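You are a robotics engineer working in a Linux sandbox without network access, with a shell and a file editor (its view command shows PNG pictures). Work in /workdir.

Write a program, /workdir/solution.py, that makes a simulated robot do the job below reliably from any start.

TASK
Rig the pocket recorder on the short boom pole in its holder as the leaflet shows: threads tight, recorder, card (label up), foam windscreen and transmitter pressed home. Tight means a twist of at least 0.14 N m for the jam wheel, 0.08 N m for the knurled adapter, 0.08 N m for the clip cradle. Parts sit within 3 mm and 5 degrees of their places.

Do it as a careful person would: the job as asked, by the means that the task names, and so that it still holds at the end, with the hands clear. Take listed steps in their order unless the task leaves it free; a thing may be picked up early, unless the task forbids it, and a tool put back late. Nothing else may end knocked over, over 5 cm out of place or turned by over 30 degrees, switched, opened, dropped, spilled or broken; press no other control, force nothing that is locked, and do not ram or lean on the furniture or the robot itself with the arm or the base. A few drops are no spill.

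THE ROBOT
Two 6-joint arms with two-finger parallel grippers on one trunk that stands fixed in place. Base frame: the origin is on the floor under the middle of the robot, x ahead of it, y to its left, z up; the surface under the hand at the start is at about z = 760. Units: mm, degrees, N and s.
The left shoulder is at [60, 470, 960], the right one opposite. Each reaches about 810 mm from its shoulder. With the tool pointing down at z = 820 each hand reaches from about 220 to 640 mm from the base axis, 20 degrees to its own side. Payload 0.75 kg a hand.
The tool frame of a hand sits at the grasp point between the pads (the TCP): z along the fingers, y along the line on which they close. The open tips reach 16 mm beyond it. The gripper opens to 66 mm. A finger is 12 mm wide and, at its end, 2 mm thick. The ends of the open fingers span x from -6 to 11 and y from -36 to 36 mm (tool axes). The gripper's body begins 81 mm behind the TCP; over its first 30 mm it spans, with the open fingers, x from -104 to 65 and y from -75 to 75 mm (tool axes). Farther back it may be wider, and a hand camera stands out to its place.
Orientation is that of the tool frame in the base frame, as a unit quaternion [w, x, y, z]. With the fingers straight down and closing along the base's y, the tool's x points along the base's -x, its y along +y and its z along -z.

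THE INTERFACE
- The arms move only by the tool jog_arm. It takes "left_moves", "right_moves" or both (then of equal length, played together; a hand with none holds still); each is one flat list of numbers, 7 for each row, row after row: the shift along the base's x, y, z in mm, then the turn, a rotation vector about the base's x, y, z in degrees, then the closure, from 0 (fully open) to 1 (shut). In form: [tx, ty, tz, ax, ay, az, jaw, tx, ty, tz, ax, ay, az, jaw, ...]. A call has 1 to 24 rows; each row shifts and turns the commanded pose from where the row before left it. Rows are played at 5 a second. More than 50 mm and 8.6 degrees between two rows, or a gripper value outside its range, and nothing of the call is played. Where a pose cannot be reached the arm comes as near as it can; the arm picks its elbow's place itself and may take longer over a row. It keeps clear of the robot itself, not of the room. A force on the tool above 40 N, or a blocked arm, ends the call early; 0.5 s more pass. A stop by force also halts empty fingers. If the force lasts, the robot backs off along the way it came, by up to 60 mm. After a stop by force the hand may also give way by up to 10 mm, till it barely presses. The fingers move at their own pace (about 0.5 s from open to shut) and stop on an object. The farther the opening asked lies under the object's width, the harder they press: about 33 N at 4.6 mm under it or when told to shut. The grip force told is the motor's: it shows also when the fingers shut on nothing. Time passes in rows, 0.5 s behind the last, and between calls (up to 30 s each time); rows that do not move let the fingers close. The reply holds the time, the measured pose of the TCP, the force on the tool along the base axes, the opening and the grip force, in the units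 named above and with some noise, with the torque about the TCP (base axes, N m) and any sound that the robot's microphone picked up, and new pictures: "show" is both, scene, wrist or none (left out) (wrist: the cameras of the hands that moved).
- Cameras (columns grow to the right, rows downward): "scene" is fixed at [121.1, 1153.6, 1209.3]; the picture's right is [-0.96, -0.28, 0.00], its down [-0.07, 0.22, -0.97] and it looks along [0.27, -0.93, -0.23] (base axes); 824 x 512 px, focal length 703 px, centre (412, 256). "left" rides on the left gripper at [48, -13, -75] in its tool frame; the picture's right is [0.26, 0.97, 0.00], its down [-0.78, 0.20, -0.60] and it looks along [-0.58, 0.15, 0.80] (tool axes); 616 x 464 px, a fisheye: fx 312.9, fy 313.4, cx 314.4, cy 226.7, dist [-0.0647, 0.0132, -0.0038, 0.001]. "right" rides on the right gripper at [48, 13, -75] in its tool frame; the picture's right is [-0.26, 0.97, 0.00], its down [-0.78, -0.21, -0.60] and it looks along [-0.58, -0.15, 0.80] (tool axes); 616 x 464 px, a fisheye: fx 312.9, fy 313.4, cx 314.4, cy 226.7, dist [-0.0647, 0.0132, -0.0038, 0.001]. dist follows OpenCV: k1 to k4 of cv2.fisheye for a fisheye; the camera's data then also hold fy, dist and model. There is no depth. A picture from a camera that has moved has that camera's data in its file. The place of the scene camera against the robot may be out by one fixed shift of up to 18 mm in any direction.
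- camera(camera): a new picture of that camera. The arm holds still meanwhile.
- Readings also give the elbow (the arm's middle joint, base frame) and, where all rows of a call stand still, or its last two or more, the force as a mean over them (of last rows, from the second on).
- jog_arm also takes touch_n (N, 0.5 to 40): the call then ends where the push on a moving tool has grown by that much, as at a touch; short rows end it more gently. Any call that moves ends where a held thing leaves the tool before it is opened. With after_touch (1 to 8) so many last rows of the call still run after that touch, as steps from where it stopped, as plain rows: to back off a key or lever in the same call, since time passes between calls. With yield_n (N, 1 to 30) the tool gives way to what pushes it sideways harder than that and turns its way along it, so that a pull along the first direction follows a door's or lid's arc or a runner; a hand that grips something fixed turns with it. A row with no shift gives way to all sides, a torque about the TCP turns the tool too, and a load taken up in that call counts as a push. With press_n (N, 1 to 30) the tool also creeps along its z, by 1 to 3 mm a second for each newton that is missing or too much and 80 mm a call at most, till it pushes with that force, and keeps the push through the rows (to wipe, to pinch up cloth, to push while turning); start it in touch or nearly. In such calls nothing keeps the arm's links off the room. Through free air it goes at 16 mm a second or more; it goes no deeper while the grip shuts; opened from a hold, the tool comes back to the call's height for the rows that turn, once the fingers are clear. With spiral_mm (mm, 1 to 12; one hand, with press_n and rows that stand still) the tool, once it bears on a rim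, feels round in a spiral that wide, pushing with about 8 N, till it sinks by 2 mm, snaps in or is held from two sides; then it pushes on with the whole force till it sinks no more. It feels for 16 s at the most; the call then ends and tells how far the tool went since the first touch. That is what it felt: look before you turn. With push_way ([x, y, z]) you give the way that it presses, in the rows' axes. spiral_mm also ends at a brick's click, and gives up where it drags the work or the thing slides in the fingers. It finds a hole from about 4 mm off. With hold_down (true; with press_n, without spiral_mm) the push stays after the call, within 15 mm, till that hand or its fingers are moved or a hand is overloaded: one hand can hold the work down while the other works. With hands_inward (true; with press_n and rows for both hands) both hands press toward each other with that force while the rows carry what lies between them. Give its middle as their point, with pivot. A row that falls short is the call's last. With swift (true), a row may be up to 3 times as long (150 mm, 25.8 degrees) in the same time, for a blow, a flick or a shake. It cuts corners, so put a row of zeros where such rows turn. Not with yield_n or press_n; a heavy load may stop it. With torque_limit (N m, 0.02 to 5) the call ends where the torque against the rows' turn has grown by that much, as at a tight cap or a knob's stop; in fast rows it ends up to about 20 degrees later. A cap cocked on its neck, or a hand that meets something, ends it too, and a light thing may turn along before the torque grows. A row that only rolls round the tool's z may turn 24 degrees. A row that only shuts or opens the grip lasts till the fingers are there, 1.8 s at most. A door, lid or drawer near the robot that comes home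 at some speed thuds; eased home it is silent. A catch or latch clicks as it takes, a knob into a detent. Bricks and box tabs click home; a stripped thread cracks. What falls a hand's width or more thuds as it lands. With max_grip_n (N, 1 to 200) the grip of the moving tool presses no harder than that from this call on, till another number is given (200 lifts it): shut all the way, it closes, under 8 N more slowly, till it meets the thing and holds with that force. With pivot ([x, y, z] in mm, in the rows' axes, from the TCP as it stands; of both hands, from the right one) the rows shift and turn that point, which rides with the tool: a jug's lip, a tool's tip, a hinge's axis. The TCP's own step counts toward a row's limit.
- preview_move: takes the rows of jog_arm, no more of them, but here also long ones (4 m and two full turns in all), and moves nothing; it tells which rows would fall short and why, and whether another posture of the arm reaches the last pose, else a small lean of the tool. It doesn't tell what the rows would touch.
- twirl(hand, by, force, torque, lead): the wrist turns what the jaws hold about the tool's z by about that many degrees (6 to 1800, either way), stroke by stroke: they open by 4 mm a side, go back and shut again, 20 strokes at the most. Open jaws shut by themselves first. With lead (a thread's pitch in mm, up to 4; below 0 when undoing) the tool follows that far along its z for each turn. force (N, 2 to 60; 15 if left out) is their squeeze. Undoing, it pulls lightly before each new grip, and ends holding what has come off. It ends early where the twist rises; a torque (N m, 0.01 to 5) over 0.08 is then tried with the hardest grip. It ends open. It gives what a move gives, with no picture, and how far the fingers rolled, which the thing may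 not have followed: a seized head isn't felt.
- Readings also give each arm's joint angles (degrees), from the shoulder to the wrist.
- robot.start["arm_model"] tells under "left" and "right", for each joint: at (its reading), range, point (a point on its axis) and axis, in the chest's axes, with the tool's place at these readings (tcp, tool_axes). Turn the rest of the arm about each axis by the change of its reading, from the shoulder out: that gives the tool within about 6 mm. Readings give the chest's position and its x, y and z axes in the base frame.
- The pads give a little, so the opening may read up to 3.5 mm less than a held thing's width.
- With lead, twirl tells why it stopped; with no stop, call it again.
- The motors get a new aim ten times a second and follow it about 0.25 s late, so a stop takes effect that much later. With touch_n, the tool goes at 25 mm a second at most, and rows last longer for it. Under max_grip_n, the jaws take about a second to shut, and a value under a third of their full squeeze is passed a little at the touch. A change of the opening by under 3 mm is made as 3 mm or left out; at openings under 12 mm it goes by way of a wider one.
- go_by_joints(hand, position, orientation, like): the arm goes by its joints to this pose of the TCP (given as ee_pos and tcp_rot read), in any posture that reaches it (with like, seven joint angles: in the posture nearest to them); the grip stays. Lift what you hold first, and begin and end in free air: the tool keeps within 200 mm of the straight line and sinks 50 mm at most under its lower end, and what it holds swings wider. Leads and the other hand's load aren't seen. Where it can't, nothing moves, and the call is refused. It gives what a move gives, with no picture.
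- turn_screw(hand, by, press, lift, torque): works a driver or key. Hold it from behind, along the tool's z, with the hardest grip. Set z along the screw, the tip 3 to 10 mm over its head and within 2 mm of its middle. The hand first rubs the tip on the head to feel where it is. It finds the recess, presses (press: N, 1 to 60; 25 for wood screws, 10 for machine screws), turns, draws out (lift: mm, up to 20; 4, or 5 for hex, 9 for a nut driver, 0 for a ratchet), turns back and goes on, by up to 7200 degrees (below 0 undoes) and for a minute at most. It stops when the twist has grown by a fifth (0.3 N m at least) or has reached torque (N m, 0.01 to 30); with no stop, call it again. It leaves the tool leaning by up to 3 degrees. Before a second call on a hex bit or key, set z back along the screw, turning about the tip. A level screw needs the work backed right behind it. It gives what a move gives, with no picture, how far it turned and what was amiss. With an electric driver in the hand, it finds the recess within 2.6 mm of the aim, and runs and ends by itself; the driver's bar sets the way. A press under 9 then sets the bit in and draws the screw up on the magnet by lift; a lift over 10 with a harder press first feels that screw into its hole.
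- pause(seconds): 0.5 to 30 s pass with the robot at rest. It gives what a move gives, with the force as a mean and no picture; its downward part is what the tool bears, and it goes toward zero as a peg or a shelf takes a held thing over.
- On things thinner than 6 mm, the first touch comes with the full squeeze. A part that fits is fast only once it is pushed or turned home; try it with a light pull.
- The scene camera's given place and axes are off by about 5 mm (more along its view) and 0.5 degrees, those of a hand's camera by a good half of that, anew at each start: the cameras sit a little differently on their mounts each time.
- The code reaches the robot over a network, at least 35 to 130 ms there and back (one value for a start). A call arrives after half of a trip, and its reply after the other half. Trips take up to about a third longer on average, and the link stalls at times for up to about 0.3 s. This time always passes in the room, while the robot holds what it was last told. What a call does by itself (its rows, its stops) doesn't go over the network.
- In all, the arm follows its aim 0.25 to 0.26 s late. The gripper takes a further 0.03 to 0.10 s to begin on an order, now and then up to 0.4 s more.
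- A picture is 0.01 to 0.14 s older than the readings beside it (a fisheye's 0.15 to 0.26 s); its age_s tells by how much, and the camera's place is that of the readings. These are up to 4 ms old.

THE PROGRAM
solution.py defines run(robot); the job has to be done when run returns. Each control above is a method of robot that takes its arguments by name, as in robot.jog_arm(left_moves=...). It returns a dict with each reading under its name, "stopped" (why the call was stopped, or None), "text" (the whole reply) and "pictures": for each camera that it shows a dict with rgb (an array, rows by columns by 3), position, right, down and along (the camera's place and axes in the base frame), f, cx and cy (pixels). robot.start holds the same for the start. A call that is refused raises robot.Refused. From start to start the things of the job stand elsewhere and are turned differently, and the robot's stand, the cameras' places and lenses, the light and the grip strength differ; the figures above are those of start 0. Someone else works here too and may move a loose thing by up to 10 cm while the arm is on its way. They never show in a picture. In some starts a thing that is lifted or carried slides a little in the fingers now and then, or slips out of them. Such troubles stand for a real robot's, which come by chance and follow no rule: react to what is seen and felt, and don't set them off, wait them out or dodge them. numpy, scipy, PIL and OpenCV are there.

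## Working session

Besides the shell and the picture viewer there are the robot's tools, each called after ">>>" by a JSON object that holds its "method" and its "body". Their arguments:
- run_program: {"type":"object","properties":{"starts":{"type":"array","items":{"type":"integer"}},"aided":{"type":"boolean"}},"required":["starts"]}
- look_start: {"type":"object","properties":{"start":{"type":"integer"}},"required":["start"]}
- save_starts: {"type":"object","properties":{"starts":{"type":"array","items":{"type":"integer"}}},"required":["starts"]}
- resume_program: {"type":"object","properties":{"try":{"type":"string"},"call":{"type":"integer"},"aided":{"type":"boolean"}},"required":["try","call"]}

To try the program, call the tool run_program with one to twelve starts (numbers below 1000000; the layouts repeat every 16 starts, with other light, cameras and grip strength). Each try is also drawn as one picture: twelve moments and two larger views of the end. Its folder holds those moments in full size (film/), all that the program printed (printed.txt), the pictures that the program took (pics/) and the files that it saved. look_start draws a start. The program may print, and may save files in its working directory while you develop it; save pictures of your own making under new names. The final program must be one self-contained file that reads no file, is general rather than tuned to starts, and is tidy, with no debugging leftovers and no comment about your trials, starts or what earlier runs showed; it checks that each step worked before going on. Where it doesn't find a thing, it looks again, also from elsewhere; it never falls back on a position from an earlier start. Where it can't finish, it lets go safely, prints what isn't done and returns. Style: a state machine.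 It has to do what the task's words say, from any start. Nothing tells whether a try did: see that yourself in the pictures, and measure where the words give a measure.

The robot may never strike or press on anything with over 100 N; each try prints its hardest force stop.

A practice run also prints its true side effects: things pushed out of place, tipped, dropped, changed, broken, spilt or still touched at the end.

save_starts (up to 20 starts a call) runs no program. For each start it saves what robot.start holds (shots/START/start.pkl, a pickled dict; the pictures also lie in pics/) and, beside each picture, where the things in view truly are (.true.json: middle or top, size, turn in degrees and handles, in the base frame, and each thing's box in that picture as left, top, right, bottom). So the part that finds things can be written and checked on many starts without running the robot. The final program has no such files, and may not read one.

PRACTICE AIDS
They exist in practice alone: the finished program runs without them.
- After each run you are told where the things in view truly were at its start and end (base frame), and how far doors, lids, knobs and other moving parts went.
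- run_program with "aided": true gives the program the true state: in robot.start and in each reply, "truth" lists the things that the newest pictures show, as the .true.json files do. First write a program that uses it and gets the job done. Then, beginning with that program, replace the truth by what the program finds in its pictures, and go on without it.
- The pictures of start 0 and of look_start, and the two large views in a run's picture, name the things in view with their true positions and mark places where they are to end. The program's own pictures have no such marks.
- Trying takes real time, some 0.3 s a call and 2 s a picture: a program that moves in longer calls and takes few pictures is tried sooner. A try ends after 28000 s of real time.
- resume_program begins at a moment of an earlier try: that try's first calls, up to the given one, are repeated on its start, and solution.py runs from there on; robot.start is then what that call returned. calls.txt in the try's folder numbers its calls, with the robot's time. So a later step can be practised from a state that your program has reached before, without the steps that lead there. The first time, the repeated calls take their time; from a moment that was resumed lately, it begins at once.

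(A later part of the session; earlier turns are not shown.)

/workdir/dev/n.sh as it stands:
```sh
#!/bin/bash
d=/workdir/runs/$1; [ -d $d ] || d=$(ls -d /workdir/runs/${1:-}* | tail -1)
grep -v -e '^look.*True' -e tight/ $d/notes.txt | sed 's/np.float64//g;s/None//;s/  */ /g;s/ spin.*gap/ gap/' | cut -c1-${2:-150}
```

>>> {"method": "run_program", "body": {"starts": [49,50,52,58,59,60,61,62,63,64,65,67], "aided": true}}

```text
start 49: the program ran to its end; ended at 1493 s after 987 calls; force stops 0; side effects: none; picture: runs/053_start49/film.png
truly, at the start (base frame, mm): jam wheel middle [395.0, -178.0, 776.0], turned 3.0 degrees; knurled adapter middle [371.0, 249.0, 780.0], turned 47.0 degrees; clip cradle middle [382.0, 147.0, 791.0], turned 16.0 degrees; pocket recorder middle [455.0, -500.0, 786.0], turned 75.0 degrees; recorder card middle [338.0, -380.0, 789.0], turned -90.0 degrees; foam windscreen middle [488.0, -400.0, 792.0], turned -90.0 degrees; plug-in transmitter middle [325.0, -260.0, 779.0], turned -90.0 degrees; short boom pole middle [488.0, 57.0, 821.0], turned 180.0 degrees; work board middle [413.0, -100.0, 773.0], turned -90.0 degrees; fur windscreen middle [633.0, -142.0, 812.0], turned 12.0 degrees
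truly, at the end (base frame, mm): jam wheel middle [490.0, -99.0, 861.0], turned -6.0 degrees; knurled adapter middle [490.0, -99.0, 878.0], turned 167.0 degrees; clip cradle middle [490.0, -97.0, 902.0], turned 180.0 degrees; pocket recorder middle [490.0, -108.0, 918.0], turned 180.0 degrees; recorder card middle [471.0, -131.0, 919.0], turned 90.0 degrees; foam windscreen middle [490.0, -188.0, 918.0], turned 180.0 degrees; plug-in transmitter middle [490.0, -40.0, 922.0], turned 180.0 degrees; rail clamp middle [620.0, -630.0, 798.0], slid to -0.0 (shut -35.0, open 135.0); clapperboard middle [666.0, 608.0, 770.0], turned -81.0 degrees
truly, parts that move: rail clamp slides from -35 (shut) to 135 (open) mm: -0 at the start, -0 to -0 on the way, -0 at the end; cable tie strap turns from 0 (shut) to 80 (open) degrees: -0 at the start, -0 to -0 on the way, -0 at the end; lock wheel turns from 0 (shut) to 180 (open) degrees: 0 at the start, 0 to 0 on the way, 0 at the end; small lock collar turns from 0 (shut) to 120 (open) degrees: 0 at the start, 0 to 0 on the way, 0 at the end; card flap turns from 0 (shut) to 140 (open) degrees: 0.9 at the start, 0.9 to 0.9 on the way, 0.9 at the end; desk stand clutch turns from 0 (shut) to 120 (open) degrees: 0 at the start, 0 to 0 on the way, 0 at the end; desk stand column slides from 0 (shut) to 65 (open) mm: -0 at the start, -0 to -0 on the way, -0 at the end; red wing screw turns from 0 (shut) to 120 (open) degrees: 0 at the start, 0 to 0 on the way, 0 at the end
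start the cradle: the cradle slipped out of the fingers
The recorder is rigged.

start 50: the program ran to its end; ended at 1824 s after 1138 calls; force stops 0; side effects: none; picture: runs/053_start50/film.png
truly, at the start (base frame, mm): jam wheel middle [328.0, 138.0, 776.0], turned -132.0 degrees; knurled adapter middle [340.0, -85.0, 780.0], turned -173.0 degrees; clip cradle middle [346.0, 280.0, 790.0], turned -90.0 degrees; pocket recorder middle [471.0, -148.0, 786.0], turned 24.0 degrees; recorder card middle [338.0, -280.0, 789.0], turned -90.0 degrees; foam windscreen middle [488.0, -300.0, 792.0], turned -90.0 degrees; plug-in transmitter middle [325.0, -160.0, 779.0], turned -90.0 degrees; work board middle [413.0, 0.0, 773.0], turned -90.0 degrees; short boom pole middle [488.0, 157.0, 821.0], turned 180.0 degrees; fur windscreen middle [633.0, -55.0, 812.0], turned 13.0 degrees; leaflet middle [680.0, 311.0, 893.0], turned -87.0 degrees; level rocker middle [708.0, -86.0, 837.0], turned to -0.0 degrees (shut 0.0, open 8.0); audio recorder middle [723.0, -85.0, 801.0], turned 13.0 degrees; card flap middle [736.0, -96.0, 836.0], turned to 0.9 degrees (shut 0.0, open 140.0); record key middle [731.0, -108.0, 821.0], slid to -0.0 (shut 0.0, open 1.0); play key middle [730.0, -108.0, 801.0], slid to -0.0 (shut 0.0, open 1.0)
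truly, at the end (base frame, mm): jam wheel middle [489.0, 0.0, 861.0], turned -42.0 degrees; knurled adapter middle [489.0, 0.0, 878.0], turned 74.0 degrees; clip cradle middle [489.0, 3.0, 902.0], turned 180.0 degrees; pocket recorder middle [489.0, -8.0, 918.0], turned 180.0 degrees; recorder card middle [470.0, -32.0, 919.0], turned 90.0 degrees; foam windscreen middle [489.0, -89.0, 918.0], turned 180.0 degrees; plug-in transmitter middle [490.0, 60.0, 922.0], turned 180.0 degrees; rail clamp middle [620.0, -530.0, 798.0], slid to -0.0 (shut -35.0, open 135.0); desk stand clutch middle [660.0, -760.0, 886.0], turned to 0.0 degrees (shut 0.0, open 120.0); desk stand column middle [660.0, -760.0, 868.0], slid to -0.0 (shut 0.0, open 65.0)
truly, parts that move: level rocker turns from 0 (shut) to 8 (open) degrees: -0 at the start, -0 to -0 on the way, -0 at the end; card flap turns from 0 (shut) to 140 (open) degrees: 0.9 at the start, 0.9 to 0.9 on the way, 0.9 at the end; record key slides from 0 (shut) to 1 (open) mm: -0 at the start, -0 to -0 on the way, -0 at the end; play key slides from 0 (shut) to 1 (open) mm: -0 at the start, -0 to -0 on the way, -0 at the end; rail clamp slides from -35 (shut) to 135 (open) mm: -0 at the start, -0 to -0 on the way, -0 at the end; clapper stick turns from 0 (shut) to 45 (open) degrees: 0 at the start, 0 to 0 on the way, 0 at the end; lock wheel turns from 0 (shut) to 180 (open) degrees: 0 at the start, 0 to 0 on the way, 0 at the end; cable tie strap turns from 0 (shut) to 80 (open) degrees: -0 at the start, -0 to -0 on the way, -0 at the end
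The recorder is rigged.

start 52: the program ran to its end; ended at 1541 s after 991 calls; force stops 0; side effects: none; picture: runs/053_start52/film.png
truly, at the start (base frame, mm): jam wheel middle [335.0, 183.0, 776.0], turned -141.0 degrees; knurled adapter middle [260.0, 136.0, 780.0], turned 18.0 degrees; clip cradle middle [276.0, 324.0, 791.0], turned -11.0 degrees; pocket recorder middle [414.0, -220.0, 786.0], turned 142.0 degrees; recorder card middle [288.0, -330.0, 789.0], turned -90.0 degrees; foam windscreen middle [438.0, -350.0, 792.0], turned -90.0 degrees; plug-in transmitter middle [275.0, -210.0, 779.0], turned -90.0 degrees; short boom pole middle [438.0, 107.0, 821.0], turned 180.0 degrees; work board middle [363.0, -50.0, 773.0], turned -90.0 degrees; leaflet middle [624.0, 291.0, 893.0], turned -88.0 degrees; fur windscreen middle [570.0, -73.0, 812.0], turned 12.0 degrees
truly, at the end (base frame, mm): jam wheel middle [439.0, -49.0, 861.0], turned -152.0 degrees; knurled adapter middle [439.0, -49.0, 878.0], turned -151.0 degrees; clip cradle middle [439.0, -47.0, 902.0], turned -180.0 degrees; pocket recorder middle [439.0, -58.0, 918.0], turned -179.0 degrees; foam windscreen middle [440.0, -138.0, 918.0], turned -179.0 degrees; plug-in transmitter middle [439.0, 10.0, 922.0], turned -180.0 degrees; rail clamp middle [570.0, -580.0, 798.0], slid to -0.0 (shut -35.0, open 135.0); desk stand clutch middle [610.0, -810.0, 886.0], turned to 0.0 degrees (shut 0.0, open 120.0); desk stand column middle [610.0, -810.0, 868.0], slid to -0.0 (shut 0.0, open 65.0); clapperboard middle [603.0, 677.0, 770.0], turned -81.0 degrees; leaflet middle [624.0, 291.0, 893.0], turned -88.0 degrees
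truly, parts that move: rail clamp slides from -35 (shut) to 135 (open) mm: -0 at the start, -0 to -0 on the way, -0 at the end; big lock collar turns from 0 (shut) to 120 (open) degrees: 0 at the start, 0 to 0 on the way, 0 at the end; small lock collar turns from 0 (shut) to 120 (open) degrees: 0 at the start, 0 to 0 on the way, 0 at the end; cable tie strap turns from 0 (shut) to 80 (open) degrees: -0 at the start, -0 to -0 on the way, -0 at the end; lock wheel turns from 0 (shut) to 180 (open) degrees: 0 at the start, 0 to 0 on the way, 0 at the end; card flap turns from 0 (shut) to 140 (open) degrees: 0.9 at the start, 0.9 to 0.9 on the way, 0.9 at the end; red wing screw turns from 0 (shut) to 120 (open) degrees: 0 at the start, 0 to 0 on the way, 0 at the end; desk stand clutch turns from 0 (shut) to 120 (open) degrees: 0 at the start, 0 to 0 on the way, 0 at the end
start the wheel: the wheel is no longer where it was
The recorder is rigged.

start 58: the program ran to its end; ended at 1298 s after 881 calls; force stops 0; side effects: none; picture: runs/053_start58/film.png
truly, at the start (base frame, mm): jam wheel middle [312.0, -226.0, 776.0], turned -165.0 degrees; knurled adapter middle [267.0, -158.0, 780.0], turned 52.0 degrees; clip cradle middle [338.0, 187.0, 791.0], turned 3.0 degrees; pocket recorder middle [373.0, -333.0, 786.0], turned -9.0 degrees; recorder card middle [288.0, -430.0, 789.0], turned -90.0 degrees; foam windscreen middle [438.0, -450.0, 792.0], turned -90.0 degrees; plug-in transmitter middle [275.0, -310.0, 779.0], turned -90.0 degrees; short boom pole middle [438.0, 8.0, 821.0], turned -180.0 degrees; work board middle [363.0, -150.0, 773.0], turned -90.0 degrees; fur windscreen middle [565.0, -225.0, 812.0], turned 11.0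 degrees; leaflet middle [625.0, 139.0, 893.0], turned -89.0 degrees; record key middle [661.0, -281.0, 821.0], slid to -0.0 (shut 0.0, open 1.0); card flap middle [666.0, -269.0, 836.0], turned to 0.9 degrees (shut 0.0, open 140.0); audio recorder middle [654.0, -258.0, 801.0], turned 11.0 degrees; rail clamp middle [570.0, -680.0, 798.0], slid to -0.0 (shut -35.0, open 135.0)
truly, at the end (base frame, mm): jam wheel middle [439.0, -150.0, 861.0], turned -13.0 degrees; knurled adapter middle [439.0, -150.0, 878.0], turned 164.0 degrees; clip cradle middle [439.0, -147.0, 902.0], turned 179.0 degrees; pocket recorder middle [439.0, -158.0, 918.0], turned 179.0 degrees; foam windscreen middle [437.0, -239.0, 918.0], turned 179.0 degrees; plug-in transmitter middle [440.0, -90.0, 922.0], turned 179.0 degrees; rail clamp middle [570.0, -680.0, 798.0], slid to -0.0 (shut -35.0, open 135.0); clapperboard middle [609.0, 525.0, 770.0], turned -82.0 degrees
truly, parts that move: record key slides from 0 (shut) to 1 (open) mm: -0 at the start, -0 to -0 on the way, -0 at the end; card flap turns from 0 (shut) to 140 (open) degrees: 0.9 at the start, 0.9 to 0.9 on the way, 0.9 at the end; rail clamp slides from -35 (shut) to 135 (open) mm: -0 at the start, -0 to -0 on the way, -0 at the end; clapper stick turns from 0 (shut) to 45 (open) degrees: 0 at the start, 0 to 0 on the way, 0 at the end; lock wheel turns from 0 (shut) to 180 (open) degrees: 0 at the start, 0 to 0 on the way, 0 at the end; cable tie strap turns from 0 (shut) to 80 (open) degrees: -0 at the start, -0 to -0 on the way, -0 at the end; red wing screw turns from 0 (shut) to 120 (open) degrees: 0 at the start, 0 to 0 on the way, 0 at the end; desk stand clutch turns from 0 (shut) to 120 (open) degrees: 0 at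 the start, 0 to 0 on the way, 0 at the end
The recorder is rigged.

start 59: the program ran to its end; ended at 1336 s after 888 calls; force stops 0; side effects: none; picture: runs/053_start59/film.png
truly, at the start (base frame, mm): jam wheel middle [293.0, -74.0, 776.0], turned -134.0 degrees; knurled adapter middle [325.0, -160.0, 780.0], turned -6.0 degrees; clip cradle middle [284.0, 64.0, 790.0], turned -56.0 degrees; pocket recorder middle [380.0, -334.0, 786.0], turned -177.0 degrees; recorder card middle [288.0, -480.0, 789.0], turned -90.0 degrees; foam windscreen middle [438.0, -500.0, 792.0], turned -90.0 degrees; plug-in transmitter middle [275.0, -360.0, 779.0], turned -90.0 degrees; short boom pole middle [438.0, -43.0, 821.0], turned 180.0 degrees; work board middle [363.0, -200.0, 773.0], turned -90.0 degrees; leaflet middle [623.0, 90.0, 893.0], turned -88.0 degrees; fur windscreen middle [572.0, -275.0, 812.0], turned 12.0 degrees; card flap middle [674.0, -317.0, 836.0], turned to 0.9 degrees (shut 0.0, open 140.0); audio recorder middle [661.0, -306.0, 801.0], turned 12.0 degrees; cable tie strap middle [718.0, -170.0, 806.0], turned to -0.0 degrees (shut 0.0, open 80.0); recorder cradle middle [685.0, -300.0, 800.0], turned 13.0 degrees
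truly, at the end (base frame, mm): jam wheel middle [439.0, -199.0, 861.0], turned 31.0 degrees; knurled adapter middle [439.0, -199.0, 878.0], turned 66.0 degrees; clip cradle middle [439.0, -197.0, 902.0], turned 180.0 degrees; pocket recorder middle [439.0, -208.0, 918.0], turned 180.0 degrees; recorder card middle [421.0, -231.0, 919.0], turned 90.0 degrees; foam windscreen middle [439.0, -288.0, 918.0], turned 180.0 degrees; plug-in transmitter middle [439.0, -140.0, 922.0], turned 180.0 degrees; rail clamp middle [570.0, -730.0, 798.0], slid to -0.0 (shut -35.0, open 135.0); clapperboard middle [600.0, 476.0, 770.0], turned -81.0 degrees; red wing screw middle [570.0, -787.0, 796.0], turned to 0.0 degrees (shut 0.0, open 120.0); fur windscreen middle [572.0, -275.0, 812.0], turned 12.0 degrees; work board middle [363.0, -200.0, 773.0], turned -90.0 degrees; level rocker middle [646.0, -307.0, 837.0], turned to -0.0 degrees (shut 0.0, open 8.0)
truly, parts that move: card flap turns from 0 (shut) to 140 (open) degrees: 0.9 at the start, 0.9 to 0.9 on the way, 0.9 at the end; cable tie strap turns from 0 (shut) to 80 (open) degrees: -0 at the start, -0 to -0 on the way, -0 at the end; rail clamp slides from -35 (shut) to 135 (open) mm: -0 at the start, -0 to -0 on the way, -0 at the end; red wing screw turns from 0 (shut) to 120 (open) degrees: 0 at the start, 0 to 0 on the way, 0 at the end; clapper stick turns from 0 (shut) to 45 (open) degrees: 0 at the start, 0 to 0 on the way, 0 at the end; big lock collar turns from 0 (shut) to 120 (open) degrees: 0 at the start, 0 to 0 on the way, 0 at the end; small lock collar turns from 0 (shut) to 120 (open) degrees: 0 at the start, 0 to 0 on the way, 0 at the end; lock wheel turns from 0 (shut) to 180 (open) degrees: 0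 at the start, 0 to 0 on the way, 0 at the end
start the adapter: the adapter slipped out of the fingers
The recorder is rigged.

start 60: the program ran to its end; ended at 1526 s after 1013 calls; force stops 0; side effects: none; picture: runs/053_start60/film.png
truly, at the start (base frame, mm): jam wheel middle [363.0, -15.0, 776.0], turned 65.0 degrees; knurled adapter middle [400.0, -200.0, 780.0], turned -104.0 degrees; clip cradle middle [359.0, 91.0, 791.0], turned 55.0 degrees; pocket recorder middle [332.0, -249.0, 786.0], turned -8.0 degrees; recorder card middle [338.0, -480.0, 789.0], turned -90.0 degrees; foam windscreen middle [488.0, -500.0, 792.0], turned -90.0 degrees; plug-in transmitter middle [325.0, -360.0, 779.0], turned -90.0 degrees; short boom pole middle [488.0, -42.0, 821.0], turned -180.0 degrees; work board middle [413.0, -200.0, 773.0], turned -90.0 degrees; leaflet middle [681.0, 112.0, 893.0], turned -89.0 degrees; fur windscreen middle [625.0, -252.0, 812.0], turned 11.0 degrees
truly, at the end (base frame, mm): jam wheel middle [488.0, -200.0, 861.0], turned 153.0 degrees; knurled adapter middle [488.0, -200.0, 878.0], turned -146.0 degrees; clip cradle middle [488.0, -197.0, 902.0], turned -180.0 degrees; pocket recorder middle [488.0, -208.0, 918.0], turned -180.0 degrees; recorder card middle [470.0, -232.0, 919.0], turned 90.0 degrees; foam windscreen middle [488.0, -289.0, 918.0], turned -180.0 degrees; plug-in transmitter middle [488.0, -140.0, 922.0], turned 180.0 degrees; clapperboard middle [661.0, 498.0, 770.0], turned -82.0 degrees
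truly, parts that move: clapper stick turns from 0 (shut) to 45 (open) degrees: 0 at the start, 0 to 0 on the way, 0 at the end; big lock collar turns from 0 (shut) to 120 (open) degrees: 0 at the start, 0 to 0 on the way, 0 at the end; level rocker turns from 0 (shut) to 8 (open) degrees: -0 at the start, -0 to -0 on the way, -0 at the end; cable tie strap turns from 0 (shut) to 80 (open) degrees: -0 at the start, -0 to -0 on the way, -0 at the end; lock wheel turns from 0 (shut) to 180 (open) degrees: 0 at the start, 0 to 0 on the way, 0 at the end; small lock collar turns from 0 (shut) to 120 (open) degrees: 0 at the start, 0 to 0 on the way, 0 at the end; rail clamp slides from -35 (shut) to 135 (open) mm: -0 at the start, -0 to -0 on the way, -0 at the end; desk stand clutch turns from 0 (shut) to 120 (open) degrees: 0 at the start, 0 to 0 on the way, 0 at the end
start the adapter: the adapter is no longer where it was
The recorder is rigged.

start 61: the program ran to its end; ended at 2239 s after 1502 calls; force stops 0; side effects: none; picture: runs/053_start61/film.png
truly, at the start (base frame, mm): jam wheel middle [305.0, 82.0, 776.0], turned 114.0 degrees; knurled adapter middle [329.0, -155.0, 780.0], turned 38.0 degrees; clip cradle middle [299.0, 224.0, 791.0], turned 101.0 degrees; pocket recorder middle [384.0, -534.0, 786.0], turned -73.0 degrees; recorder card middle [288.0, -430.0, 789.0], turned -90.0 degrees; foam windscreen middle [438.0, -450.0, 792.0], turned -90.0 degrees; plug-in transmitter middle [275.0, -310.0, 779.0], turned -90.0 degrees; short boom pole middle [438.0, 7.0, 821.0], turned 180.0 degrees; work board middle [363.0, -150.0, 773.0], turned -90.0 degrees; fur windscreen middle [592.0, -241.0, 812.0], turned 12.0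 degrees; leaflet middle [641.0, 124.0, 893.0], turned -88.0 degrees
truly, at the end (base frame, mm): jam wheel middle [442.0, -148.0, 861.0], turned -153.0 degrees; knurled adapter middle [442.0, -148.0, 878.0], turned -53.0 degrees; clip cradle middle [442.0, -145.0, 902.0], turned 179.0 degrees; pocket recorder middle [442.0, -156.0, 918.0], turned 179.0 degrees; recorder card middle [418.0, -179.0, 919.0], turned 89.0 degrees; foam windscreen middle [440.0, -237.0, 918.0], turned 179.0 degrees; plug-in transmitter middle [443.0, -88.0, 922.0], turned 179.0 degrees; rail clamp middle [570.0, -680.0, 798.0], slid to -0.0 (shut -35.0, open 135.0); clapperboard middle [615.0, 510.0, 770.0], turned -81.0 degrees
truly, parts that move: big lock collar turns from 0 (shut) to 120 (open) degrees: 0 at the start, 0 to 0 on the way, 0 at the end; small lock collar turns from 0 (shut) to 120 (open) degrees: 0 at the start, 0 to 0 on the way, 0 at the end; cable tie strap turns from 0 (shut) to 80 (open) degrees: -0 at the start, -0 to -0 on the way, -0 at the end; lock wheel turns from 0 (shut) to 180 (open) degrees: 0 at the start, 0 to 0 on the way, 0 at the end; rail clamp slides from -35 (shut) to 135 (open) mm: -0 at the start, -0 to -0 on the way, -0 at the end; desk stand clutch turns from 0 (shut) to 120 (open) degrees: 0 at the start, 0 to 0 on the way, 0 at the end; record key slides from 0 (shut) to 1 (open) mm: -0 at the start, -0 to -0 on the way, -0 at the end; play key slides from 0 (shut) to 1 (open) mm: -0 at the start, -0 to -0 on the way, -0 at the end
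start the adapter: the adapter did not catch its thread
start the adapter: the adapter did not catch its thread
press the card home: the card is not home
press the card home: the card is not home
The recorder is rigged.

start 62: the program ran to its end; ended at 1664 s after 1105 calls; force stops 0; side effects: none; picture: runs/053_start62/film.png
truly, at the start (base frame, mm): jam wheel middle [326.0, 4.0, 776.0], turned -43.0 degrees; knurled adapter middle [478.0, -138.0, 780.0], turned 137.0 degrees; clip cradle middle [352.0, 209.0, 791.0], turned 108.0 degrees; pocket recorder middle [358.0, -99.0, 786.0], turned -139.0 degrees; recorder card middle [338.0, -330.0, 789.0], turned -90.0 degrees; foam windscreen middle [488.0, -350.0, 792.0], turned -90.0 degrees; plug-in transmitter middle [325.0, -210.0, 779.0], turned -90.0 degrees; short boom pole middle [488.0, 107.0, 821.0], turned 180.0 degrees; work board middle [413.0, -50.0, 773.0], turned -90.0 degrees; fur windscreen middle [644.0, -126.0, 812.0], turned 13.0 degrees; leaflet middle [691.0, 239.0, 893.0], turned -87.0 degrees; card flap middle [746.0, -167.0, 836.0], turned to 0.9 degrees (shut 0.0, open 140.0); audio recorder middle [733.0, -156.0, 801.0], turned 13.0 degrees
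truly, at the end (base frame, mm): jam wheel middle [489.0, -49.0, 861.0], turned -119.0 degrees; knurled adapter middle [489.0, -49.0, 878.0], turned 142.0 degrees; clip cradle middle [489.0, -47.0, 902.0], turned -180.0 degrees; pocket recorder middle [489.0, -58.0, 918.0], turned -180.0 degrees; recorder card middle [471.0, -81.0, 919.0], turned 90.0 degrees; foam windscreen middle [490.0, -138.0, 918.0], turned -180.0 degrees; plug-in transmitter middle [489.0, 10.0, 922.0], turned -180.0 degrees; rail clamp middle [620.0, -580.0, 798.0], slid to -0.0 (shut -35.0, open 135.0); desk stand clutch middle [660.0, -810.0, 886.0], turned to 0.0 degrees (shut 0.0, open 120.0); desk stand column middle [660.0, -810.0, 868.0], slid to -0.0 (shut 0.0, open 65.0); clapperboard middle [662.0, 625.0, 770.0], turned -80.0 degrees
truly, parts that move: card flap turns from 0 (shut) to 140 (open) degrees: 0.9 at the start, 0.9 to 0.9 on the way, 0.9 at the end; rail clamp slides from -35 (shut) to 135 (open) mm: -0 at the start, -0 to -0 on the way, -0 at the end; desk stand clutch turns from 0 (shut) to 120 (open) degrees: 0 at the start, 0 to 0 on the way, 0 at the end; clapper stick turns from 0 (shut) to 45 (open) degrees: 0 at the start, 0 to 0 on the way, 0 at the end; desk stand column slides from 0 (shut) to 65 (open) mm: -0 at the start, -0 to -0 on the way, -0 at the end; lock wheel turns from 0 (shut) to 180 (open) degrees: 0 at the start, 0 to 0 on the way, 0 at the end; cable tie strap turns from 0 (shut) to 80 (open) degrees: -0 at the start, -0 to -0 on the way, -0 at the end; red wing screw turns from 0 (shut) to 120 (open) degrees: 0 at the start, 0 to 0 on the way, 0 at the end
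set in the recorder: the recorder slipped out of the fingers
set in the recorder: the recorder slipped out of the fingers
The recorder is rigged.

start 63: the program ran to its end; ended at 1444 s after 928 calls; force stops 0; side effects: none; picture: runs/053_start63/film.png
truly, at the start (base frame, mm): jam wheel middle [330.0, -239.0, 776.0], turned -105.0 degrees; knurled adapter middle [251.0, -115.0, 780.0], turned 70.0 degrees; clip cradle middle [292.0, 65.0, 790.0], turned -109.0 degrees; pocket recorder middle [406.0, -345.0, 786.0], turned -38.0 degrees; recorder card middle [288.0, -480.0, 789.0], turned -90.0 degrees; foam windscreen middle [438.0, -500.0, 792.0], turned -90.0 degrees; plug-in transmitter middle [275.0, -360.0, 779.0], turned -90.0 degrees; clapperboard middle [604.0, 510.0, 770.0], turned -82.0 degrees; work board middle [363.0, -200.0, 773.0], turned -90.0 degrees; fur windscreen middle [564.0, -240.0, 812.0], turned 11.0 degrees; clapper stick middle [712.0, 526.0, 769.0], turned to 0.0 degrees (shut 0.0, open 45.0); level rocker middle [639.0, -273.0, 837.0], turned to -0.0 degrees (shut 0.0, open 8.0); card flap middle [666.0, -283.0, 836.0], turned to 0.9 degrees (shut 0.0, open 140.0); record key middle [661.0, -295.0, 821.0], slid to -0.0 (shut 0.0, open 1.0)
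truly, at the end (base frame, mm): jam wheel middle [438.0, -199.0, 861.0], turned 3.0 degrees; knurled adapter middle [438.0, -199.0, 878.0], turned 152.0 degrees; clip cradle middle [438.0, -197.0, 902.0], turned 180.0 degrees; pocket recorder middle [438.0, -208.0, 918.0], turned 180.0 degrees; recorder card middle [420.0, -231.0, 919.0], turned 90.0 degrees; foam windscreen middle [438.0, -288.0, 918.0], turned 180.0 degrees; plug-in transmitter middle [439.0, -140.0, 922.0], turned 180.0 degrees; rail clamp middle [570.0, -730.0, 798.0], slid to -0.0 (shut -35.0, open 135.0); clapperboard middle [604.0, 510.0, 770.0], turned -82.0 degrees; work board middle [362.0, -199.0, 773.0], turned -90.0 degrees
truly, parts that move: clapper stick turns from 0 (shut) to 45 (open) degrees: 0 at the start, 0 to 0 on the way, 0 at the end; level rocker turns from 0 (shut) to 8 (open) degrees: -0 at the start, -0 to -0 on the way, -0 at the end; card flap turns from 0 (shut) to 140 (open) degrees: 0.9 at the start, 0.9 to 0.9 on the way, 0.9 at the end; record key slides from 0 (shut) to 1 (open) mm: -0 at the start, -0 to -0 on the way, -0 at the end; rail clamp slides from -35 (shut) to 135 (open) mm: -0 at the start, -0 to -0 on the way, -0 at the end; big lock collar turns from 0 (shut) to 120 (open) degrees: 0 at the start, 0 to 0 on the way, 0 at the end; small lock collar turns from 0 (shut) to 120 (open) degrees: 0 at the start, 0 to 0 on the way, 0 at the end; cable tie strap turns from 0 (shut) to 80 (open) degrees: -0 at the start, -0 to -0 on the way, -0 at the end
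The recorder is rigged.

start 64: the program ran to its end; ended at 1858 s after 1226 calls; force stops 0; side effects: none; picture: runs/053_start64/film.png
truly, at the start (base frame, mm): jam wheel middle [437.0, -171.0, 776.0], turned -14.0 degrees; knurled adapter middle [365.0, 81.0, 780.0], turned -100.0 degrees; clip cradle middle [408.0, 174.0, 790.0], turned -81.0 degrees; pocket recorder middle [422.0, -29.0, 786.0], turned -19.0 degrees; recorder card middle [388.0, -380.0, 789.0], turned -90.0 degrees; foam windscreen middle [538.0, -400.0, 792.0], turned -90.0 degrees; plug-in transmitter middle [375.0, -260.0, 779.0], turned -90.0 degrees; short boom pole middle [538.0, 58.0, 821.0], turned -180.0 degrees; work board middle [463.0, -100.0, 773.0], turned -90.0 degrees
truly, at the end (base frame, mm): jam wheel middle [541.0, -100.0, 861.0], turned 71.0 degrees; knurled adapter middle [541.0, -100.0, 878.0], turned -102.0 degrees; clip cradle middle [541.0, -97.0, 902.0], turned -180.0 degrees; pocket recorder middle [541.0, -108.0, 918.0], turned 180.0 degrees; recorder card middle [522.0, -132.0, 919.0], turned 89.0 degrees; foam windscreen middle [541.0, -189.0, 918.0], turned 180.0 degrees; plug-in transmitter middle [542.0, -40.0, 922.0], turned 179.0 degrees; rail clamp middle [670.0, -630.0, 798.0], slid to -0.0 (shut -35.0, open 135.0)
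truly, parts that move: rail clamp slides from -35 (shut) to 135 (open) mm: -0 at the start, -0 to -0 on the way, -0 at the end; red wing screw turns from 0 (shut) to 120 (open) degrees: 0 at the start, 0 to 0 on the way, 0 at the end; clapper stick turns from 0 (shut) to 45 (open) degrees: 0 at the start, 0 to 0 on the way, 0 at the end; big lock collar turns from 0 (shut) to 120 (open) degrees: 0 at the start, 0 to 0 on the way, 0 at the end; small lock collar turns from 0 (shut) to 120 (open) degrees: 0 at the start, 0 to 0 on the way, 0 at the end; lock wheel turns from 0 (shut) to 180 (open) degrees: 0 at the start, 0 to 0 on the way, 0 at the end; cable tie strap turns from 0 (shut) to 80 (open) degrees: -0 at the start, -0 to -0 on the way, -0 at the end; desk stand clutch turns from 0 (shut) to 120 (open) degrees: 0 at the start, 0 to 0 on the way, 0 at the end
The recorder is rigged.

start 65: the program ran to its end; ended at 1512 s after 1003 calls; force stops 0; side effects: none; picture: runs/053_start65/film.png
truly, at the start (base frame, mm): jam wheel middle [395.0, -178.0, 776.0], turned 3.0 degrees; knurled adapter middle [371.0, 249.0, 780.0], turned 47.0 degrees; clip cradle middle [382.0, 147.0, 791.0], turned 16.0 degrees; pocket recorder middle [455.0, -500.0, 786.0], turned 75.0 degrees; recorder card middle [338.0, -380.0, 789.0], turned -90.0 degrees; foam windscreen middle [488.0, -400.0, 792.0], turned -90.0 degrees; plug-in transmitter middle [325.0, -260.0, 779.0], turned -90.0 degrees; short boom pole middle [488.0, 58.0, 821.0], turned -180.0 degrees; work board middle [413.0, -100.0, 773.0], turned -90.0 degrees; fur windscreen middle [633.0, -142.0, 812.0], turned 12.0 degrees; rail clamp middle [620.0, -630.0, 798.0], slid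 to -0.0 (shut -35.0, open 135.0); leaflet middle [687.0, 222.0, 893.0], turned -88.0 degrees; card flap middle [735.0, -185.0, 836.0], turned to 0.9 degrees (shut 0.0, open 140.0); red wing screw middle [620.0, -687.0, 796.0], turned to 0.0 degrees (shut 0.0, open 120.0)
truly, at the end (base frame, mm): jam wheel middle [491.0, -99.0, 861.0], turned 75.0 degrees; knurled adapter middle [491.0, -99.0, 878.0], turned 65.0 degrees; clip cradle middle [491.0, -96.0, 902.0], turned -180.0 degrees; pocket recorder middle [491.0, -107.0, 918.0], turned -180.0 degrees; recorder card middle [473.0, -131.0, 919.0], turned 90.0 degrees; foam windscreen middle [491.0, -188.0, 918.0], turned -180.0 degrees; plug-in transmitter middle [491.0, -39.0, 922.0], turned -180.0 degrees; rail clamp middle [620.0, -630.0, 798.0], slid to -0.0 (shut -35.0, open 135.0); red wing screw middle [620.0, -687.0, 796.0], turned to 0.0 degrees (shut 0.0, open 120.0); clapperboard middle [666.0, 608.0, 770.0], turned -81.0 degrees
truly, parts that move: rail clamp slides from -35 (shut) to 135 (open) mm: -0 at the start, -0 to -0 on the way, -0 at the end; card flap turns from 0 (shut) to 140 (open) degrees: 0.9 at the start, 0.9 to 0.9 on the way, 0.9 at the end; red wing screw turns from 0 (shut) to 120 (open) degrees: 0 at the start, 0 to 0 on the way, 0 at the end; lock wheel turns from 0 (shut) to 180 (open) degrees: 0 at the start, 0 to 0 on the way, 0 at the end; cable tie strap turns from 0 (shut) to 80 (open) degrees: -0 at the start, -0 to -0 on the way, -0 at the end; small lock collar turns from 0 (shut) to 120 (open) degrees: 0 at the start, 0 to 0 on the way, 0 at the end; record key slides from 0 (shut) to 1 (open) mm: -0 at the start, -0 to -0 on the way, -0 at the end; menu key slides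 from 0 (shut) to 1 (open) mm: -0 at the start, -0 to -0 on the way, -0 at the end
press the card home: the card is not home
The recorder is rigged.

start 67: the program ran to its end; ended at 1403 s after 902 calls; force stops 0; side effects: none; picture: runs/053_start67/film.png
truly, at the start (base frame, mm): jam wheel middle [368.0, -124.0, 776.0], turned 106.0 degrees; knurled adapter middle [397.0, -190.0, 780.0], turned 5.0 degrees; clip cradle middle [360.0, 206.0, 791.0], turned -140.0 degrees; pocket recorder middle [391.0, -541.0, 786.0], turned 76.0 degrees; recorder card middle [338.0, -430.0, 789.0], turned -90.0 degrees; foam windscreen middle [488.0, -450.0, 792.0], turned -90.0 degrees; plug-in transmitter middle [325.0, -310.0, 779.0], turned -90.0 degrees; short boom pole middle [488.0, 8.0, 821.0], turned -180.0 degrees; work board middle [413.0, -150.0, 773.0], turned -90.0 degrees; leaflet middle [698.0, 169.0, 893.0], turned -86.0 degrees; fur windscreen middle [657.0, -197.0, 812.0], turned 14.0 degrees
truly, at the end (base frame, mm): jam wheel middle [488.0, -150.0, 861.0], turned 180.0 degrees; knurled adapter middle [488.0, -150.0, 878.0], turned -66.0 degrees; clip cradle middle [488.0, -148.0, 902.0], turned 180.0 degrees; pocket recorder middle [488.0, -159.0, 918.0], turned 180.0 degrees; recorder card middle [469.0, -182.0, 919.0], turned 90.0 degrees; foam windscreen middle [487.0, -239.0, 918.0], turned 180.0 degrees; plug-in transmitter middle [489.0, -91.0, 922.0], turned 179.0 degrees; rail clamp middle [620.0, -680.0, 798.0], slid to -0.0 (shut -35.0, open 135.0); clapperboard middle [663.0, 554.0, 770.0], turned -79.0 degrees
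truly, parts that move: rail clamp slides from -35 (shut) to 135 (open) mm: -0 at the start, -0 to -0 on the way, -0 at the end; clapper stick turns from 0 (shut) to 45 (open) degrees: 0 at the start, 0 to 0 on the way, 0 at the end; big lock collar turns from 0 (shut) to 120 (open) degrees: 0 at the start, 0 to 0 on the way, 0 at the end; small lock collar turns from 0 (shut) to 120 (open) degrees: 0 at the start, 0 to 0 on the way, 0 at the end; cable tie strap turns from 0 (shut) to 80 (open) degrees: -0 at the start, -0 to -0 on the way, -0 at the end; lock wheel turns from 0 (shut) to 180 (open) degrees: 0 at the start, 0 to 0 on the way, 0 at the end; record key slides from 0 (shut) to 1 (open) mm: -0 at the start, -0 to -0 on the way, -0 at the end; red wing screw turns from 0 (shut) to 120 (open) degrees: 0 at the start, 0 to 0 on the way, 0 at the end
The recorder is rigged.
```

```bash
cd /workdir/dev; ./n.sh 053_start61 170 | awk '/set in the card/{f=1} /set on the foam/{f=0} f'; for s in 52 58; do ./n.sh 053_start$s | grep "TRUE recorder card"; done
```

```text
CHECKPOINT 1092 set in the card t=1615
find card 238 (array([ -77.6, -279.2, -0.6]), array([0., 0., 1.]), 0.6, 'TRUTH [-2.1 0.6 -2.6] tilt 2/0')
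squarely 0.54
front 0.6761904761904762
plan card right grip [ 0. 0. -1.] [-1. 0. -0.] 2.1 direct 
refit card [-0.4 -2.6 0. -2.4 -0.4 -0. ] 0.7 1.0 TRUTH [-0.2 0.1 0.1] tilt 1/0
take card [ 0.4 0.3 -0.7 -0. 0.2 0.5] [-0.5 -0.2 -3. ]
inspect card [-0.7 0.3 -0.3 -0.2 1.1 -0.1] 0.69 0.45 0.8 TRUTH [ 0.4 -1.2 -0.9] tilt 1/2
inspect card [-0. -0.1 -0.1 -0.2 -0.1 -0.2] 0.94 0.45 0.8 TRUTH [ 1.3 -1. 0.7] tilt 89/90
sight [ 0.7 0.1 0.1 -0. -0. -0. ] 0.61 0.56
inspect card [-0.2 -0.1 -0. -0.2 0.6 -0. ] 0.76 0.45 0.8 TRUTH [ 2.1 -0.6 0.3] tilt 89/90
sight [-0.2 -0.3 -0.1 -0.1 -0.1 -0. ] 0.62 0.52
inspect card [-0.1 0.9 -0.9 1.2 0.3 2.6] 0.85 0.48 0.8 TRUTH [ 2.4 -0.7 0.9] tilt 90/90
sight [-0.1 0.1 -0.1 -0.1 -0.1 -0. ] 0.6 0.46
near 1128 [ 0.1 0.4 29.6 0.8 1.1 0.1] F [-0.8 -0.2 -0.2] 0.8
enter 0 0 1129 [-0.8 1.1 22.9 1. 1.8 -0.1] F [-0.9 1.2 -0.5] 0.8
enter 0 0 1130 [ 0.6 -0.2 22.8 0.7 1.5 -0.1] F [ 0.7 3.1 -2.3] 0.8
enter 0.45 0 1131 [ 0.4 -0.4 22.8 0.6 1.5 -0. ] F [-0.6 -1.1 -1.7] 0.8
enter 1.5 0 1132 [ 0.3 -0.4 22.2 0.6 1.6 0.1] F [-1.3 2.6 -2.5] 0.8
enter 1.5 1 1133 [ 1. 0.7 21.5 0.9 1.5 -0. ] F [-1.1 0.6 0. ] 0.8
enter 1.5 1 1134 [ 0.9 0.6 20.6 0. -0.1 0.1] F [-2.9 -2.4 -4.4] 0.8
enter 1.5 1 1135 [ 1.2 0.4 19.5 -0. -0.2 0.1] F [-8. -5.2 3.4] 0.8
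inspect card [-0. -0.2 0.1 -0. 0.1 0. ] 0.96 0.2 1.1 TRUTH [ 2.3 -0.4 0.9] tilt 89/90
 TRUE recorder card [397.0, -181.0, 919.0] 87.0 90
CHECKPOINT 1138 press the card home t=1679
press 0.75 1139 [ 0.3 0.7 18.9 0.1 -0. 0.2] F [-6.1 -3. 1.5] 1.1
press 1.75 1140 [ 0.1 1. 18.1 0.1 0.1 0.2] F [-6.6 -3.7 0.2] 1.1
press 1.75 1141 [ 0.2 0.3 16.9 0.2 0.2 0.4] F [-6.6 -5. 3.9] 1.1
press 1.75 1142 [ 0.2 0.3 15.5 0.2 0.2 0.3] F [-6.9 -2.4 0.3] 1.1
press 1.75 1143 [ 0.1 0.7 15.2 0.2 0.1 0.3] F [-7.5 -4.9 2.1] 1.1
press 2.75 1144 [-0.1 0.7 14.9 0.2 0.1 0.2] F [-8.3 -4.8 0.2] 1.1
press 3.75 1145 [ 0.3 0.8 13.7 0.2 0. 0.2] F [-9.2 -4.1 1.1] 1.1
press 3.75 1146 [ 0.5 0.8 12.8 0.2 0.1 0.2] F [-9.1 -4.6 0. ] 1.1
press 3.75 1147 [ 0.9 0.8 12. 0.2 0. 0.2] F [-10.3 -4.1 -0.6] 1.1
press 3.75 1148 [ 1. 0.7 11.5 0.1 -0. 0.1] F [-11.5 -4.5 0.5] 1.1
press 4.75 1149 [ 1.5 0.2 10. 0.2 -0. 0.3] F [-12.8 -6.6 3.9] 1.1
press 4.75 1150 [ 1.5 0.4 9.6 0.2 -0. 0.3] F [-11.2 -4.4 -0.5] 1.1
press 5.75 1151 [ 1.6 0.6 9. 0.2 -0.1 0.4] F [-12.9 -5.9 -0.7] 1.1
press 6.75 1152 [ 2. 0.4 8.1 0.1 -0.2 0.4] F [-15.7 -4.9 1.1] 1.1
press 6.75 1153 [ 2.4 0.5 7.1 0.1 -0.3 0.3] F [-15.2 -6.1 1.2] 1.1
press 6.75 1154 [ 2.5 0.5 6.6 0.1 -0.3 0.3] F [-14.7 -5.7 0.9] 1.1
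press 7.75 1155 [ 4. 0.8 4.3 0.1 -0.5 0.3] F [-14.7 -5.9 0.9] 1.1
press 7.75 1156 [ 8.2 0.3 -0.2 0.1 -1.3 0.3] F [-14. -8.4 4.7] 1.1
recorder [ 0.1 -0.8 0.2 0.1 0.1 -0. ] -164.9 0.67 stack [76.1 1.2] 0.52
fit card [-0.3 -0.2 15.3 0.2 -2.9 -0.2] 0.71
TROUBLE 1171 press the card home the card is not home 
 TRUE clip cradle [438.0, -147.0, 902.0] -165.0 0
 TRUE recorder card [414.0, -188.0, 919.0] 102.0 91
CHECKPOINT 1176 press the card home t=1740
recorder [ 0. -0.7 0.2 -0.1 -0.1 -0. ] -164.7 0.68 stack [75.9 1.4] 0.65
fit card [-0.4 -0.1 15.2 0.8 -2.6 -0.7] 0.83
refit card [ 0.2 0.1 -0.7 0.3 -0.2 0.4] 0.93 0.58 TRUTH [1.4 0.2 0.5] tilt 90/91
take card [-0.1 -0.2 0.4 -0. -0.2 0.2] [-2. -1.5 3.1]
press 0.75 1196 [-0. -0.7 13.2 -0.1 0.2 0.2] F [ 0.1 4.3 -5. ] 0.8
press 0.75 1197 [-0.2 -0.6 9.5 0.1 -0. -0.1] F [-3.3 -3.3 2.3] 0.8
press 0.75 1198 [-0. -0.4 7.1 0.1 0.1 0.2] F [-4.3 -4. -0.2] 0.8
press 0.75 1199 [ 0.4 -1.1 5. 0.1 -0. 0.3] F [-6.9 -4.3 2.6] 0.8
press 0.75 1200 [ 0.3 -0.5 4. 0.1 0. 0.2] F [-11. -7. 2.1] 0.8
press 0.75 1201 [ 0.6 -0.5 3.5 0.1 -0.1 0.3] F [-12.3 -8.7 2.6] 0.8
press 1.75 1202 [ 0.6 -0.7 3.3 0.1 -0.1 0.3] F [-12.7 -8.3 1.4] 0.8
press 2.75 1203 [ 0.8 -0.7 3. 0. -0.1 0.3] F [-13.3 -8.9 1.2] 0.8
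press 3.75 1204 [ 0.9 -0.8 2.7 -0. -0.1 0.2] F [-15. -8.8 0.1] 0.8
press 4.75 1205 [ 2.3 -0.8 1. 0.2 -0.3 0.3] F [-13. -8. 4.4] 0.8
press 4.75 1206 [ 2.4 -0.5 0.7 -0.1 -0.3 0.1] F [-9.4 -4.7 -4.1] 0.8
press 5.75 1207 [ 2.5 -0.6 0.5 0. -0.3 0.2] F [-12.6 -8.6 3.8] 0.8
press 6.75 1208 [ 2.5 -0.5 0.2 0. -0.4 0.2] F [-12.4 -7.8 0.2] 0.8
press 7.75 1209 [ 3.1 -0.3 -0.4 -0. -0.6 0. ] F [-12.4 -7.9 0.1] 0.8
press 8.75 1210 [ 4.4 -0.7 -2.6 0.1 -0.7 -0. ] F [-12.3 -8.4 4.4] 0.8
press 8.75 1211 [ 6.1 -0.5 -4.9 0.1 -0.9 0.1] F [-11.6 -7.4 -1. ] 0.8
recorder [-0.5 -1.1 -0.2 -0.2 -0.3 -0. ] -152.6 0.66 stack [77.1 1.3] 0.64
fit card [-0.1 0.5 6.3 -0.6 -1.2 0.4] 0.88
TROUBLE 1227 press the card home the card is not home 
 TRUE clip cradle [439.0, -147.0, 902.0] -153.0 0
 TRUE recorder card [433.0, -188.0, 919.0] 116.0 90
CHECKPOINT 1232 press the card home t=1822
recorder [-0.4 -1. 0.4 0.2 -0.2 0. ] -152.9 0.71 stack [77. 1.1] 0.69
fit card [-0.3 0.4 5.8 -0.5 -0.7 -0.4] 0.67
refit card [-0.3 -0.5 0.1 1.1 0.1 0.5] 0.86 0.52 TRUTH [-0.2 0.3 0.7] tilt 90/90
take card [-0.3 -0.3 -1. -0.2 -0.1 0. ] [-3.7 -2.5 2.7]
press 0.75 1253 [-0.2 -0.5 4. -0.2 0.1 0.1] F [-6.9 -3.3 -5.1] 0.8
press 0.75 1254 [ 0.4 -0.9 3.2 -0. -0. 0.2] F [-9.1 -6.6 5.1] 0.8
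press 0.75 1255 [ 0.5 -0.7 2.9 -0. -0. 0.2] F [-10.1 -8. 1.5] 0.8
press 1.75 1256 [ 1.1 -0.6 2. 0.2 0.1 0.3] F [-10.1 -7.1 4.2] 0.8
press 1.75 1257 [ 1.2 -0.5 1.9 0.1 -0. 0.2] F [-8.2 -7.5 1.4] 0.8
press 2.75 1258 [ 1.3 -0.6 1.5 0.1 -0. 0.2] F [-8.4 -8. -0.7] 0.8
press 3.75 1259 [ 1.4 -0.6 1. 0.1 0.1 0.2] F [-9.8 -9.4 -1. ] 0.8
press 4.75 1260 [ 2.2 -0.6 0.3 0. -0.4 -0. ] F [-8.7 -7.3 -1.6] 0.8
press 5.75 1261 [ 2.8 -0.6 -0.6 -0.1 -0.5 -0. ] F [-8.6 -7.3 -0.4] 0.8
press 5.75 1262 [ 3.2 -0.7 -1.4 -0.2 -0.4 0.1] F [-8.7 -7.7 -0.3] 0.8
press 5.75 1263 [ 3.8 -0.5 -2.3 0.2 -0.5 -0. ] F [-8.3 -7.8 3.8] 0.8
press 5.75 1264 [ 3.7 -0.4 -2.8 -0.1 -0.4 0.1] F [-8.6 -7.1 -5.9] 0.8
press 6.75 1265 [ 4.6 -0.5 -4. 0. -0.6 -0. ] F [-9.1 -8.9 3.2] 0.8
press 6.75 1266 [ 5.3 -0.4 -5.2 -0.1 -0.7 -0. ] F [-7.9 -8.7 1.5] 0.8
recorder [ 0. -0.8 -0.1 -0. -0.2 -0. ] -140.1 0.68 stack [77.3 1.8] 0.93
fit card [-0.2 0.2 -3.4 -0.1 -0.7 -0.3] 0.64
 TRUE clip cradle [439.0, -146.0, 903.0] -140.0 0
 TRUE recorder card [444.0, -187.0, 919.0] 128.0 90
 TRUE recorder card [402.0, -83.0, 919.0] 92.0 91
 TRUE recorder card [422.0, -82.0, 919.0] 91.0 90
 TRUE recorder card [403.0, -181.0, 919.0] 89.0 90
 TRUE recorder card [419.0, -181.0, 919.0] 89.0 90
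```

```bash
cd /workdir/dev; ./n.sh 053_start65 170 | awk '/set in the card/{f=1} /set on the foam/{f=0} f'
```

```text
CHECKPOINT 693 set in the card t=1068
find card 240 (array([ -76.9, -280.7, 2.2]), array([-0., -0., 1.]), 0.55, 'TRUTH [-2.1 -0.8 0.2] tilt 2/0')
squarely 0.79
front 0.0
squarely 0.67
front 0.6952380952380952
plan card right grip [ 0. 0. -1.] [-1. 0. -0.] 2.1 direct 
refit card [-0.5 -1.1 -0. -1.8 -0.1 -1. ] 0.82 1.0 TRUTH [-1.6 -1.3 0.1] tilt 1/0
take card [ 0.7 -0.1 0.4 -0.3 0.1 0.1] [0.8 1. 1.5]
inspect card [ 0.3 0.2 -0. -0.2 0.5 -0.1] 0.74 0.4 1.1 TRUTH [-1.1 -1.1 0.1] tilt 0/0
inspect card [-0.2 0.1 -0.1 0. -0.2 -0.1] 0.96 0.42 1.1 TRUTH [ 0.5 -0.5 1.3] tilt 90/90
sight [ 0.5 -0.9 -0.7 -0. -0. -0. ] 0.63 0.52
inspect card [-0.1 -0. -0.1 -0.1 0. -0.1] 0.81 0.42 1.1 TRUTH [ 0. -0.3 0.8] tilt 89/90
sight [ 0. -0. 0.1 0. -0.2 -0. ] 0.56 0.5
inspect card [-0.2 0.2 -0. 0.2 0.1 -0. ] 0.94 0.42 1.1 TRUTH [-0.2 0.2 0.9] tilt 90/90
sight [-0.3 0.1 -0.2 -0.1 -0.1 -0. ] 0.53 0.48
near 733 [-1. 0.6 28.5 -0.8 -0.8 0. ] F [ 0.4 -0.3 -1.4] 1.1
enter 0 0 734 [ 1. 0.5 22.6 -0.8 -0.6 0.1] F [-1.4 0.2 -0.3] 1.1
enter 0 0 735 [-0.6 0.2 22.7 -0.9 -0.2 0. ] F [ 0.3 1.5 -1.3] 1.1
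enter 0.45 0 736 [ 0.3 -0.7 22.5 -1.1 -0.3 -0. ] F [ 0.3 2.2 -1.3] 1.1
enter 1.5 0 737 [ 0.7 -0.2 22.1 -1. -0.4 -0. ] F [ 0.3 1.2 -1.1] 1.1
enter 1.5 1 738 [ 0.4 0.7 20.8 -0.8 -0.2 0.1] F [ 0.3 0.9 -0.1] 1.1
enter 1.5 1 739 [ 0.2 0.6 16.5 -0.2 -0.1 0. ] F [-3.6 -3.3 2.8] 1.1
inspect card [-0.2 -0.1 0.1 -0.1 0.4 0. ] 0.95 0.15 1.1 TRUTH [ 0.3 -0.2 1. ] tilt 89/89
 TRUE recorder card [454.0, -131.0, 919.0] 90.0 89
CHECKPOINT 742 press the card home t=1140
press 0.75 743 [-0.4 0.3 13. -0. -0.1 0.1] F [-3.5 -5.1 2. ] 1.1
press 0.75 744 [-0.4 0.5 9.3 -0.2 0.2 0.1] F [-3.5 -2.6 -1.4] 1.1
press 0.75 745 [-0.4 0.3 6.3 -0. -0.1 -0.1] F [-5.7 -5.3 3.1] 1.1
press 0.75 746 [-0.3 0.3 4.2 -0. -0.1 -0.1] F [-5.7 -5.9 3.5] 1.1
press 0.75 747 [-0.4 0.3 2.1 -0. -0.1 -0.2] F [-6.4 -5.7 2.9] 1.1
press 0.75 748 [-0.5 0.6 1.7 -0. -0. -0.2] F [-3. -0.2 -0.3] 1.1
press 1.75 749 [-0.3 0.4 0.2 -0.1 0.1 -0.1] F [-2.3 2. -1.4] 1.1
press 1.75 750 [-0.3 0.2 -0.2 -0.1 0. 0. ] F [-7.5 -5.2 2.4] 1.1
press 2.75 751 [-0.2 0.5 -0.3 -0. -0. 0. ] F [-7.8 -3.2 -1.4] 1.1
press 3.75 752 [-0.2 0.4 -0.5 -0.1 -0. -0. ] F [-8.4 -0.8 -0.9] 1.1
press 4.75 753 [-0.1 0.4 -0.7 -0.1 -0. -0. ] F [-7.6 -1.3 -1. ] 1.1
press 5.75 754 [-0.1 0.4 -0.9 -0.1 -0. -0.1] F [-10.3 -3.3 -2. ] 1.1
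press 6.75 755 [ 0. 0.2 -1. -0.1 -0. -0.1] F [-11.8 -3.7 1.1] 1.1
press 7.75 756 [-0.2 0.1 -1.1 -0.1 -0. -0.1] F [-12.8 -3.6 2.5] 1.1
press 8.75 757 [-0. 0.2 -1.3 -0.1 -0. -0.1] F [-10.1 0.3 -1.2] 1.1
press 9.75 758 [ 0.2 0.3 -1.5 -0.1 -0.1 -0.1] F [-13.9 -5. -0.2] 1.1
recorder [ 0.7 -1.3 -0.3 -0.3 -0.4 -0. ] -179.4 0.61 stack [78.1 0.7] 0.48
fit card [-0.5 0.3 1.4 0.1 0.2 -0.5] 0.69
TROUBLE 773 press the card home the card is not home 
 TRUE clip cradle [491.0, -97.0, 902.0] -179.0 0
 TRUE recorder card [472.0, -131.0, 919.0] 90.0 90
CHECKPOINT 778 press the card home t=1192
recorder [-0.1 -1. 0.2 -0.4 0. 0. ] -179.0 0.64 stack [77.1 1.2] 0.52
fit card [ 0.1 0.8 1.8 -0.2 0.2 0.3] 0.64
refit card [-0.5 -0.2 -0.1 0.6 -0.8 0.3] 0.93 0.5 TRUTH [-1.5 -0. 1. ] tilt 90/90
take card [ 0.4 -0.4 -1.1 -0. 0. 0. ] [-2.8 -4.2 2.2]
press 0.75 799 [-0.4 -0.3 1.1 -0.2 0.5 0.5] F [ 1. 4.1 -4. ] 1.1
 call 800 jog_arm ['heard: snap']
press 1.75 800 [-0.3 -0.2 0.3 -0.1 0.1 0.1] F [-4.2 -3.7 3.4] 1.1
recorder [-0.5 -0.7 0.2 -0.2 0.2 0. ] -179.2 0.69 stack [76.8 1.3] 0.77
fit card [ 0.5 0.5 -0.1 -0.4 -0.1 -0.2] 0.67
 TRUE clip cradle [491.0, -97.0, 902.0] -179.0 0
 TRUE recorder card [473.0, -131.0, 919.0] 91.0 90
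```

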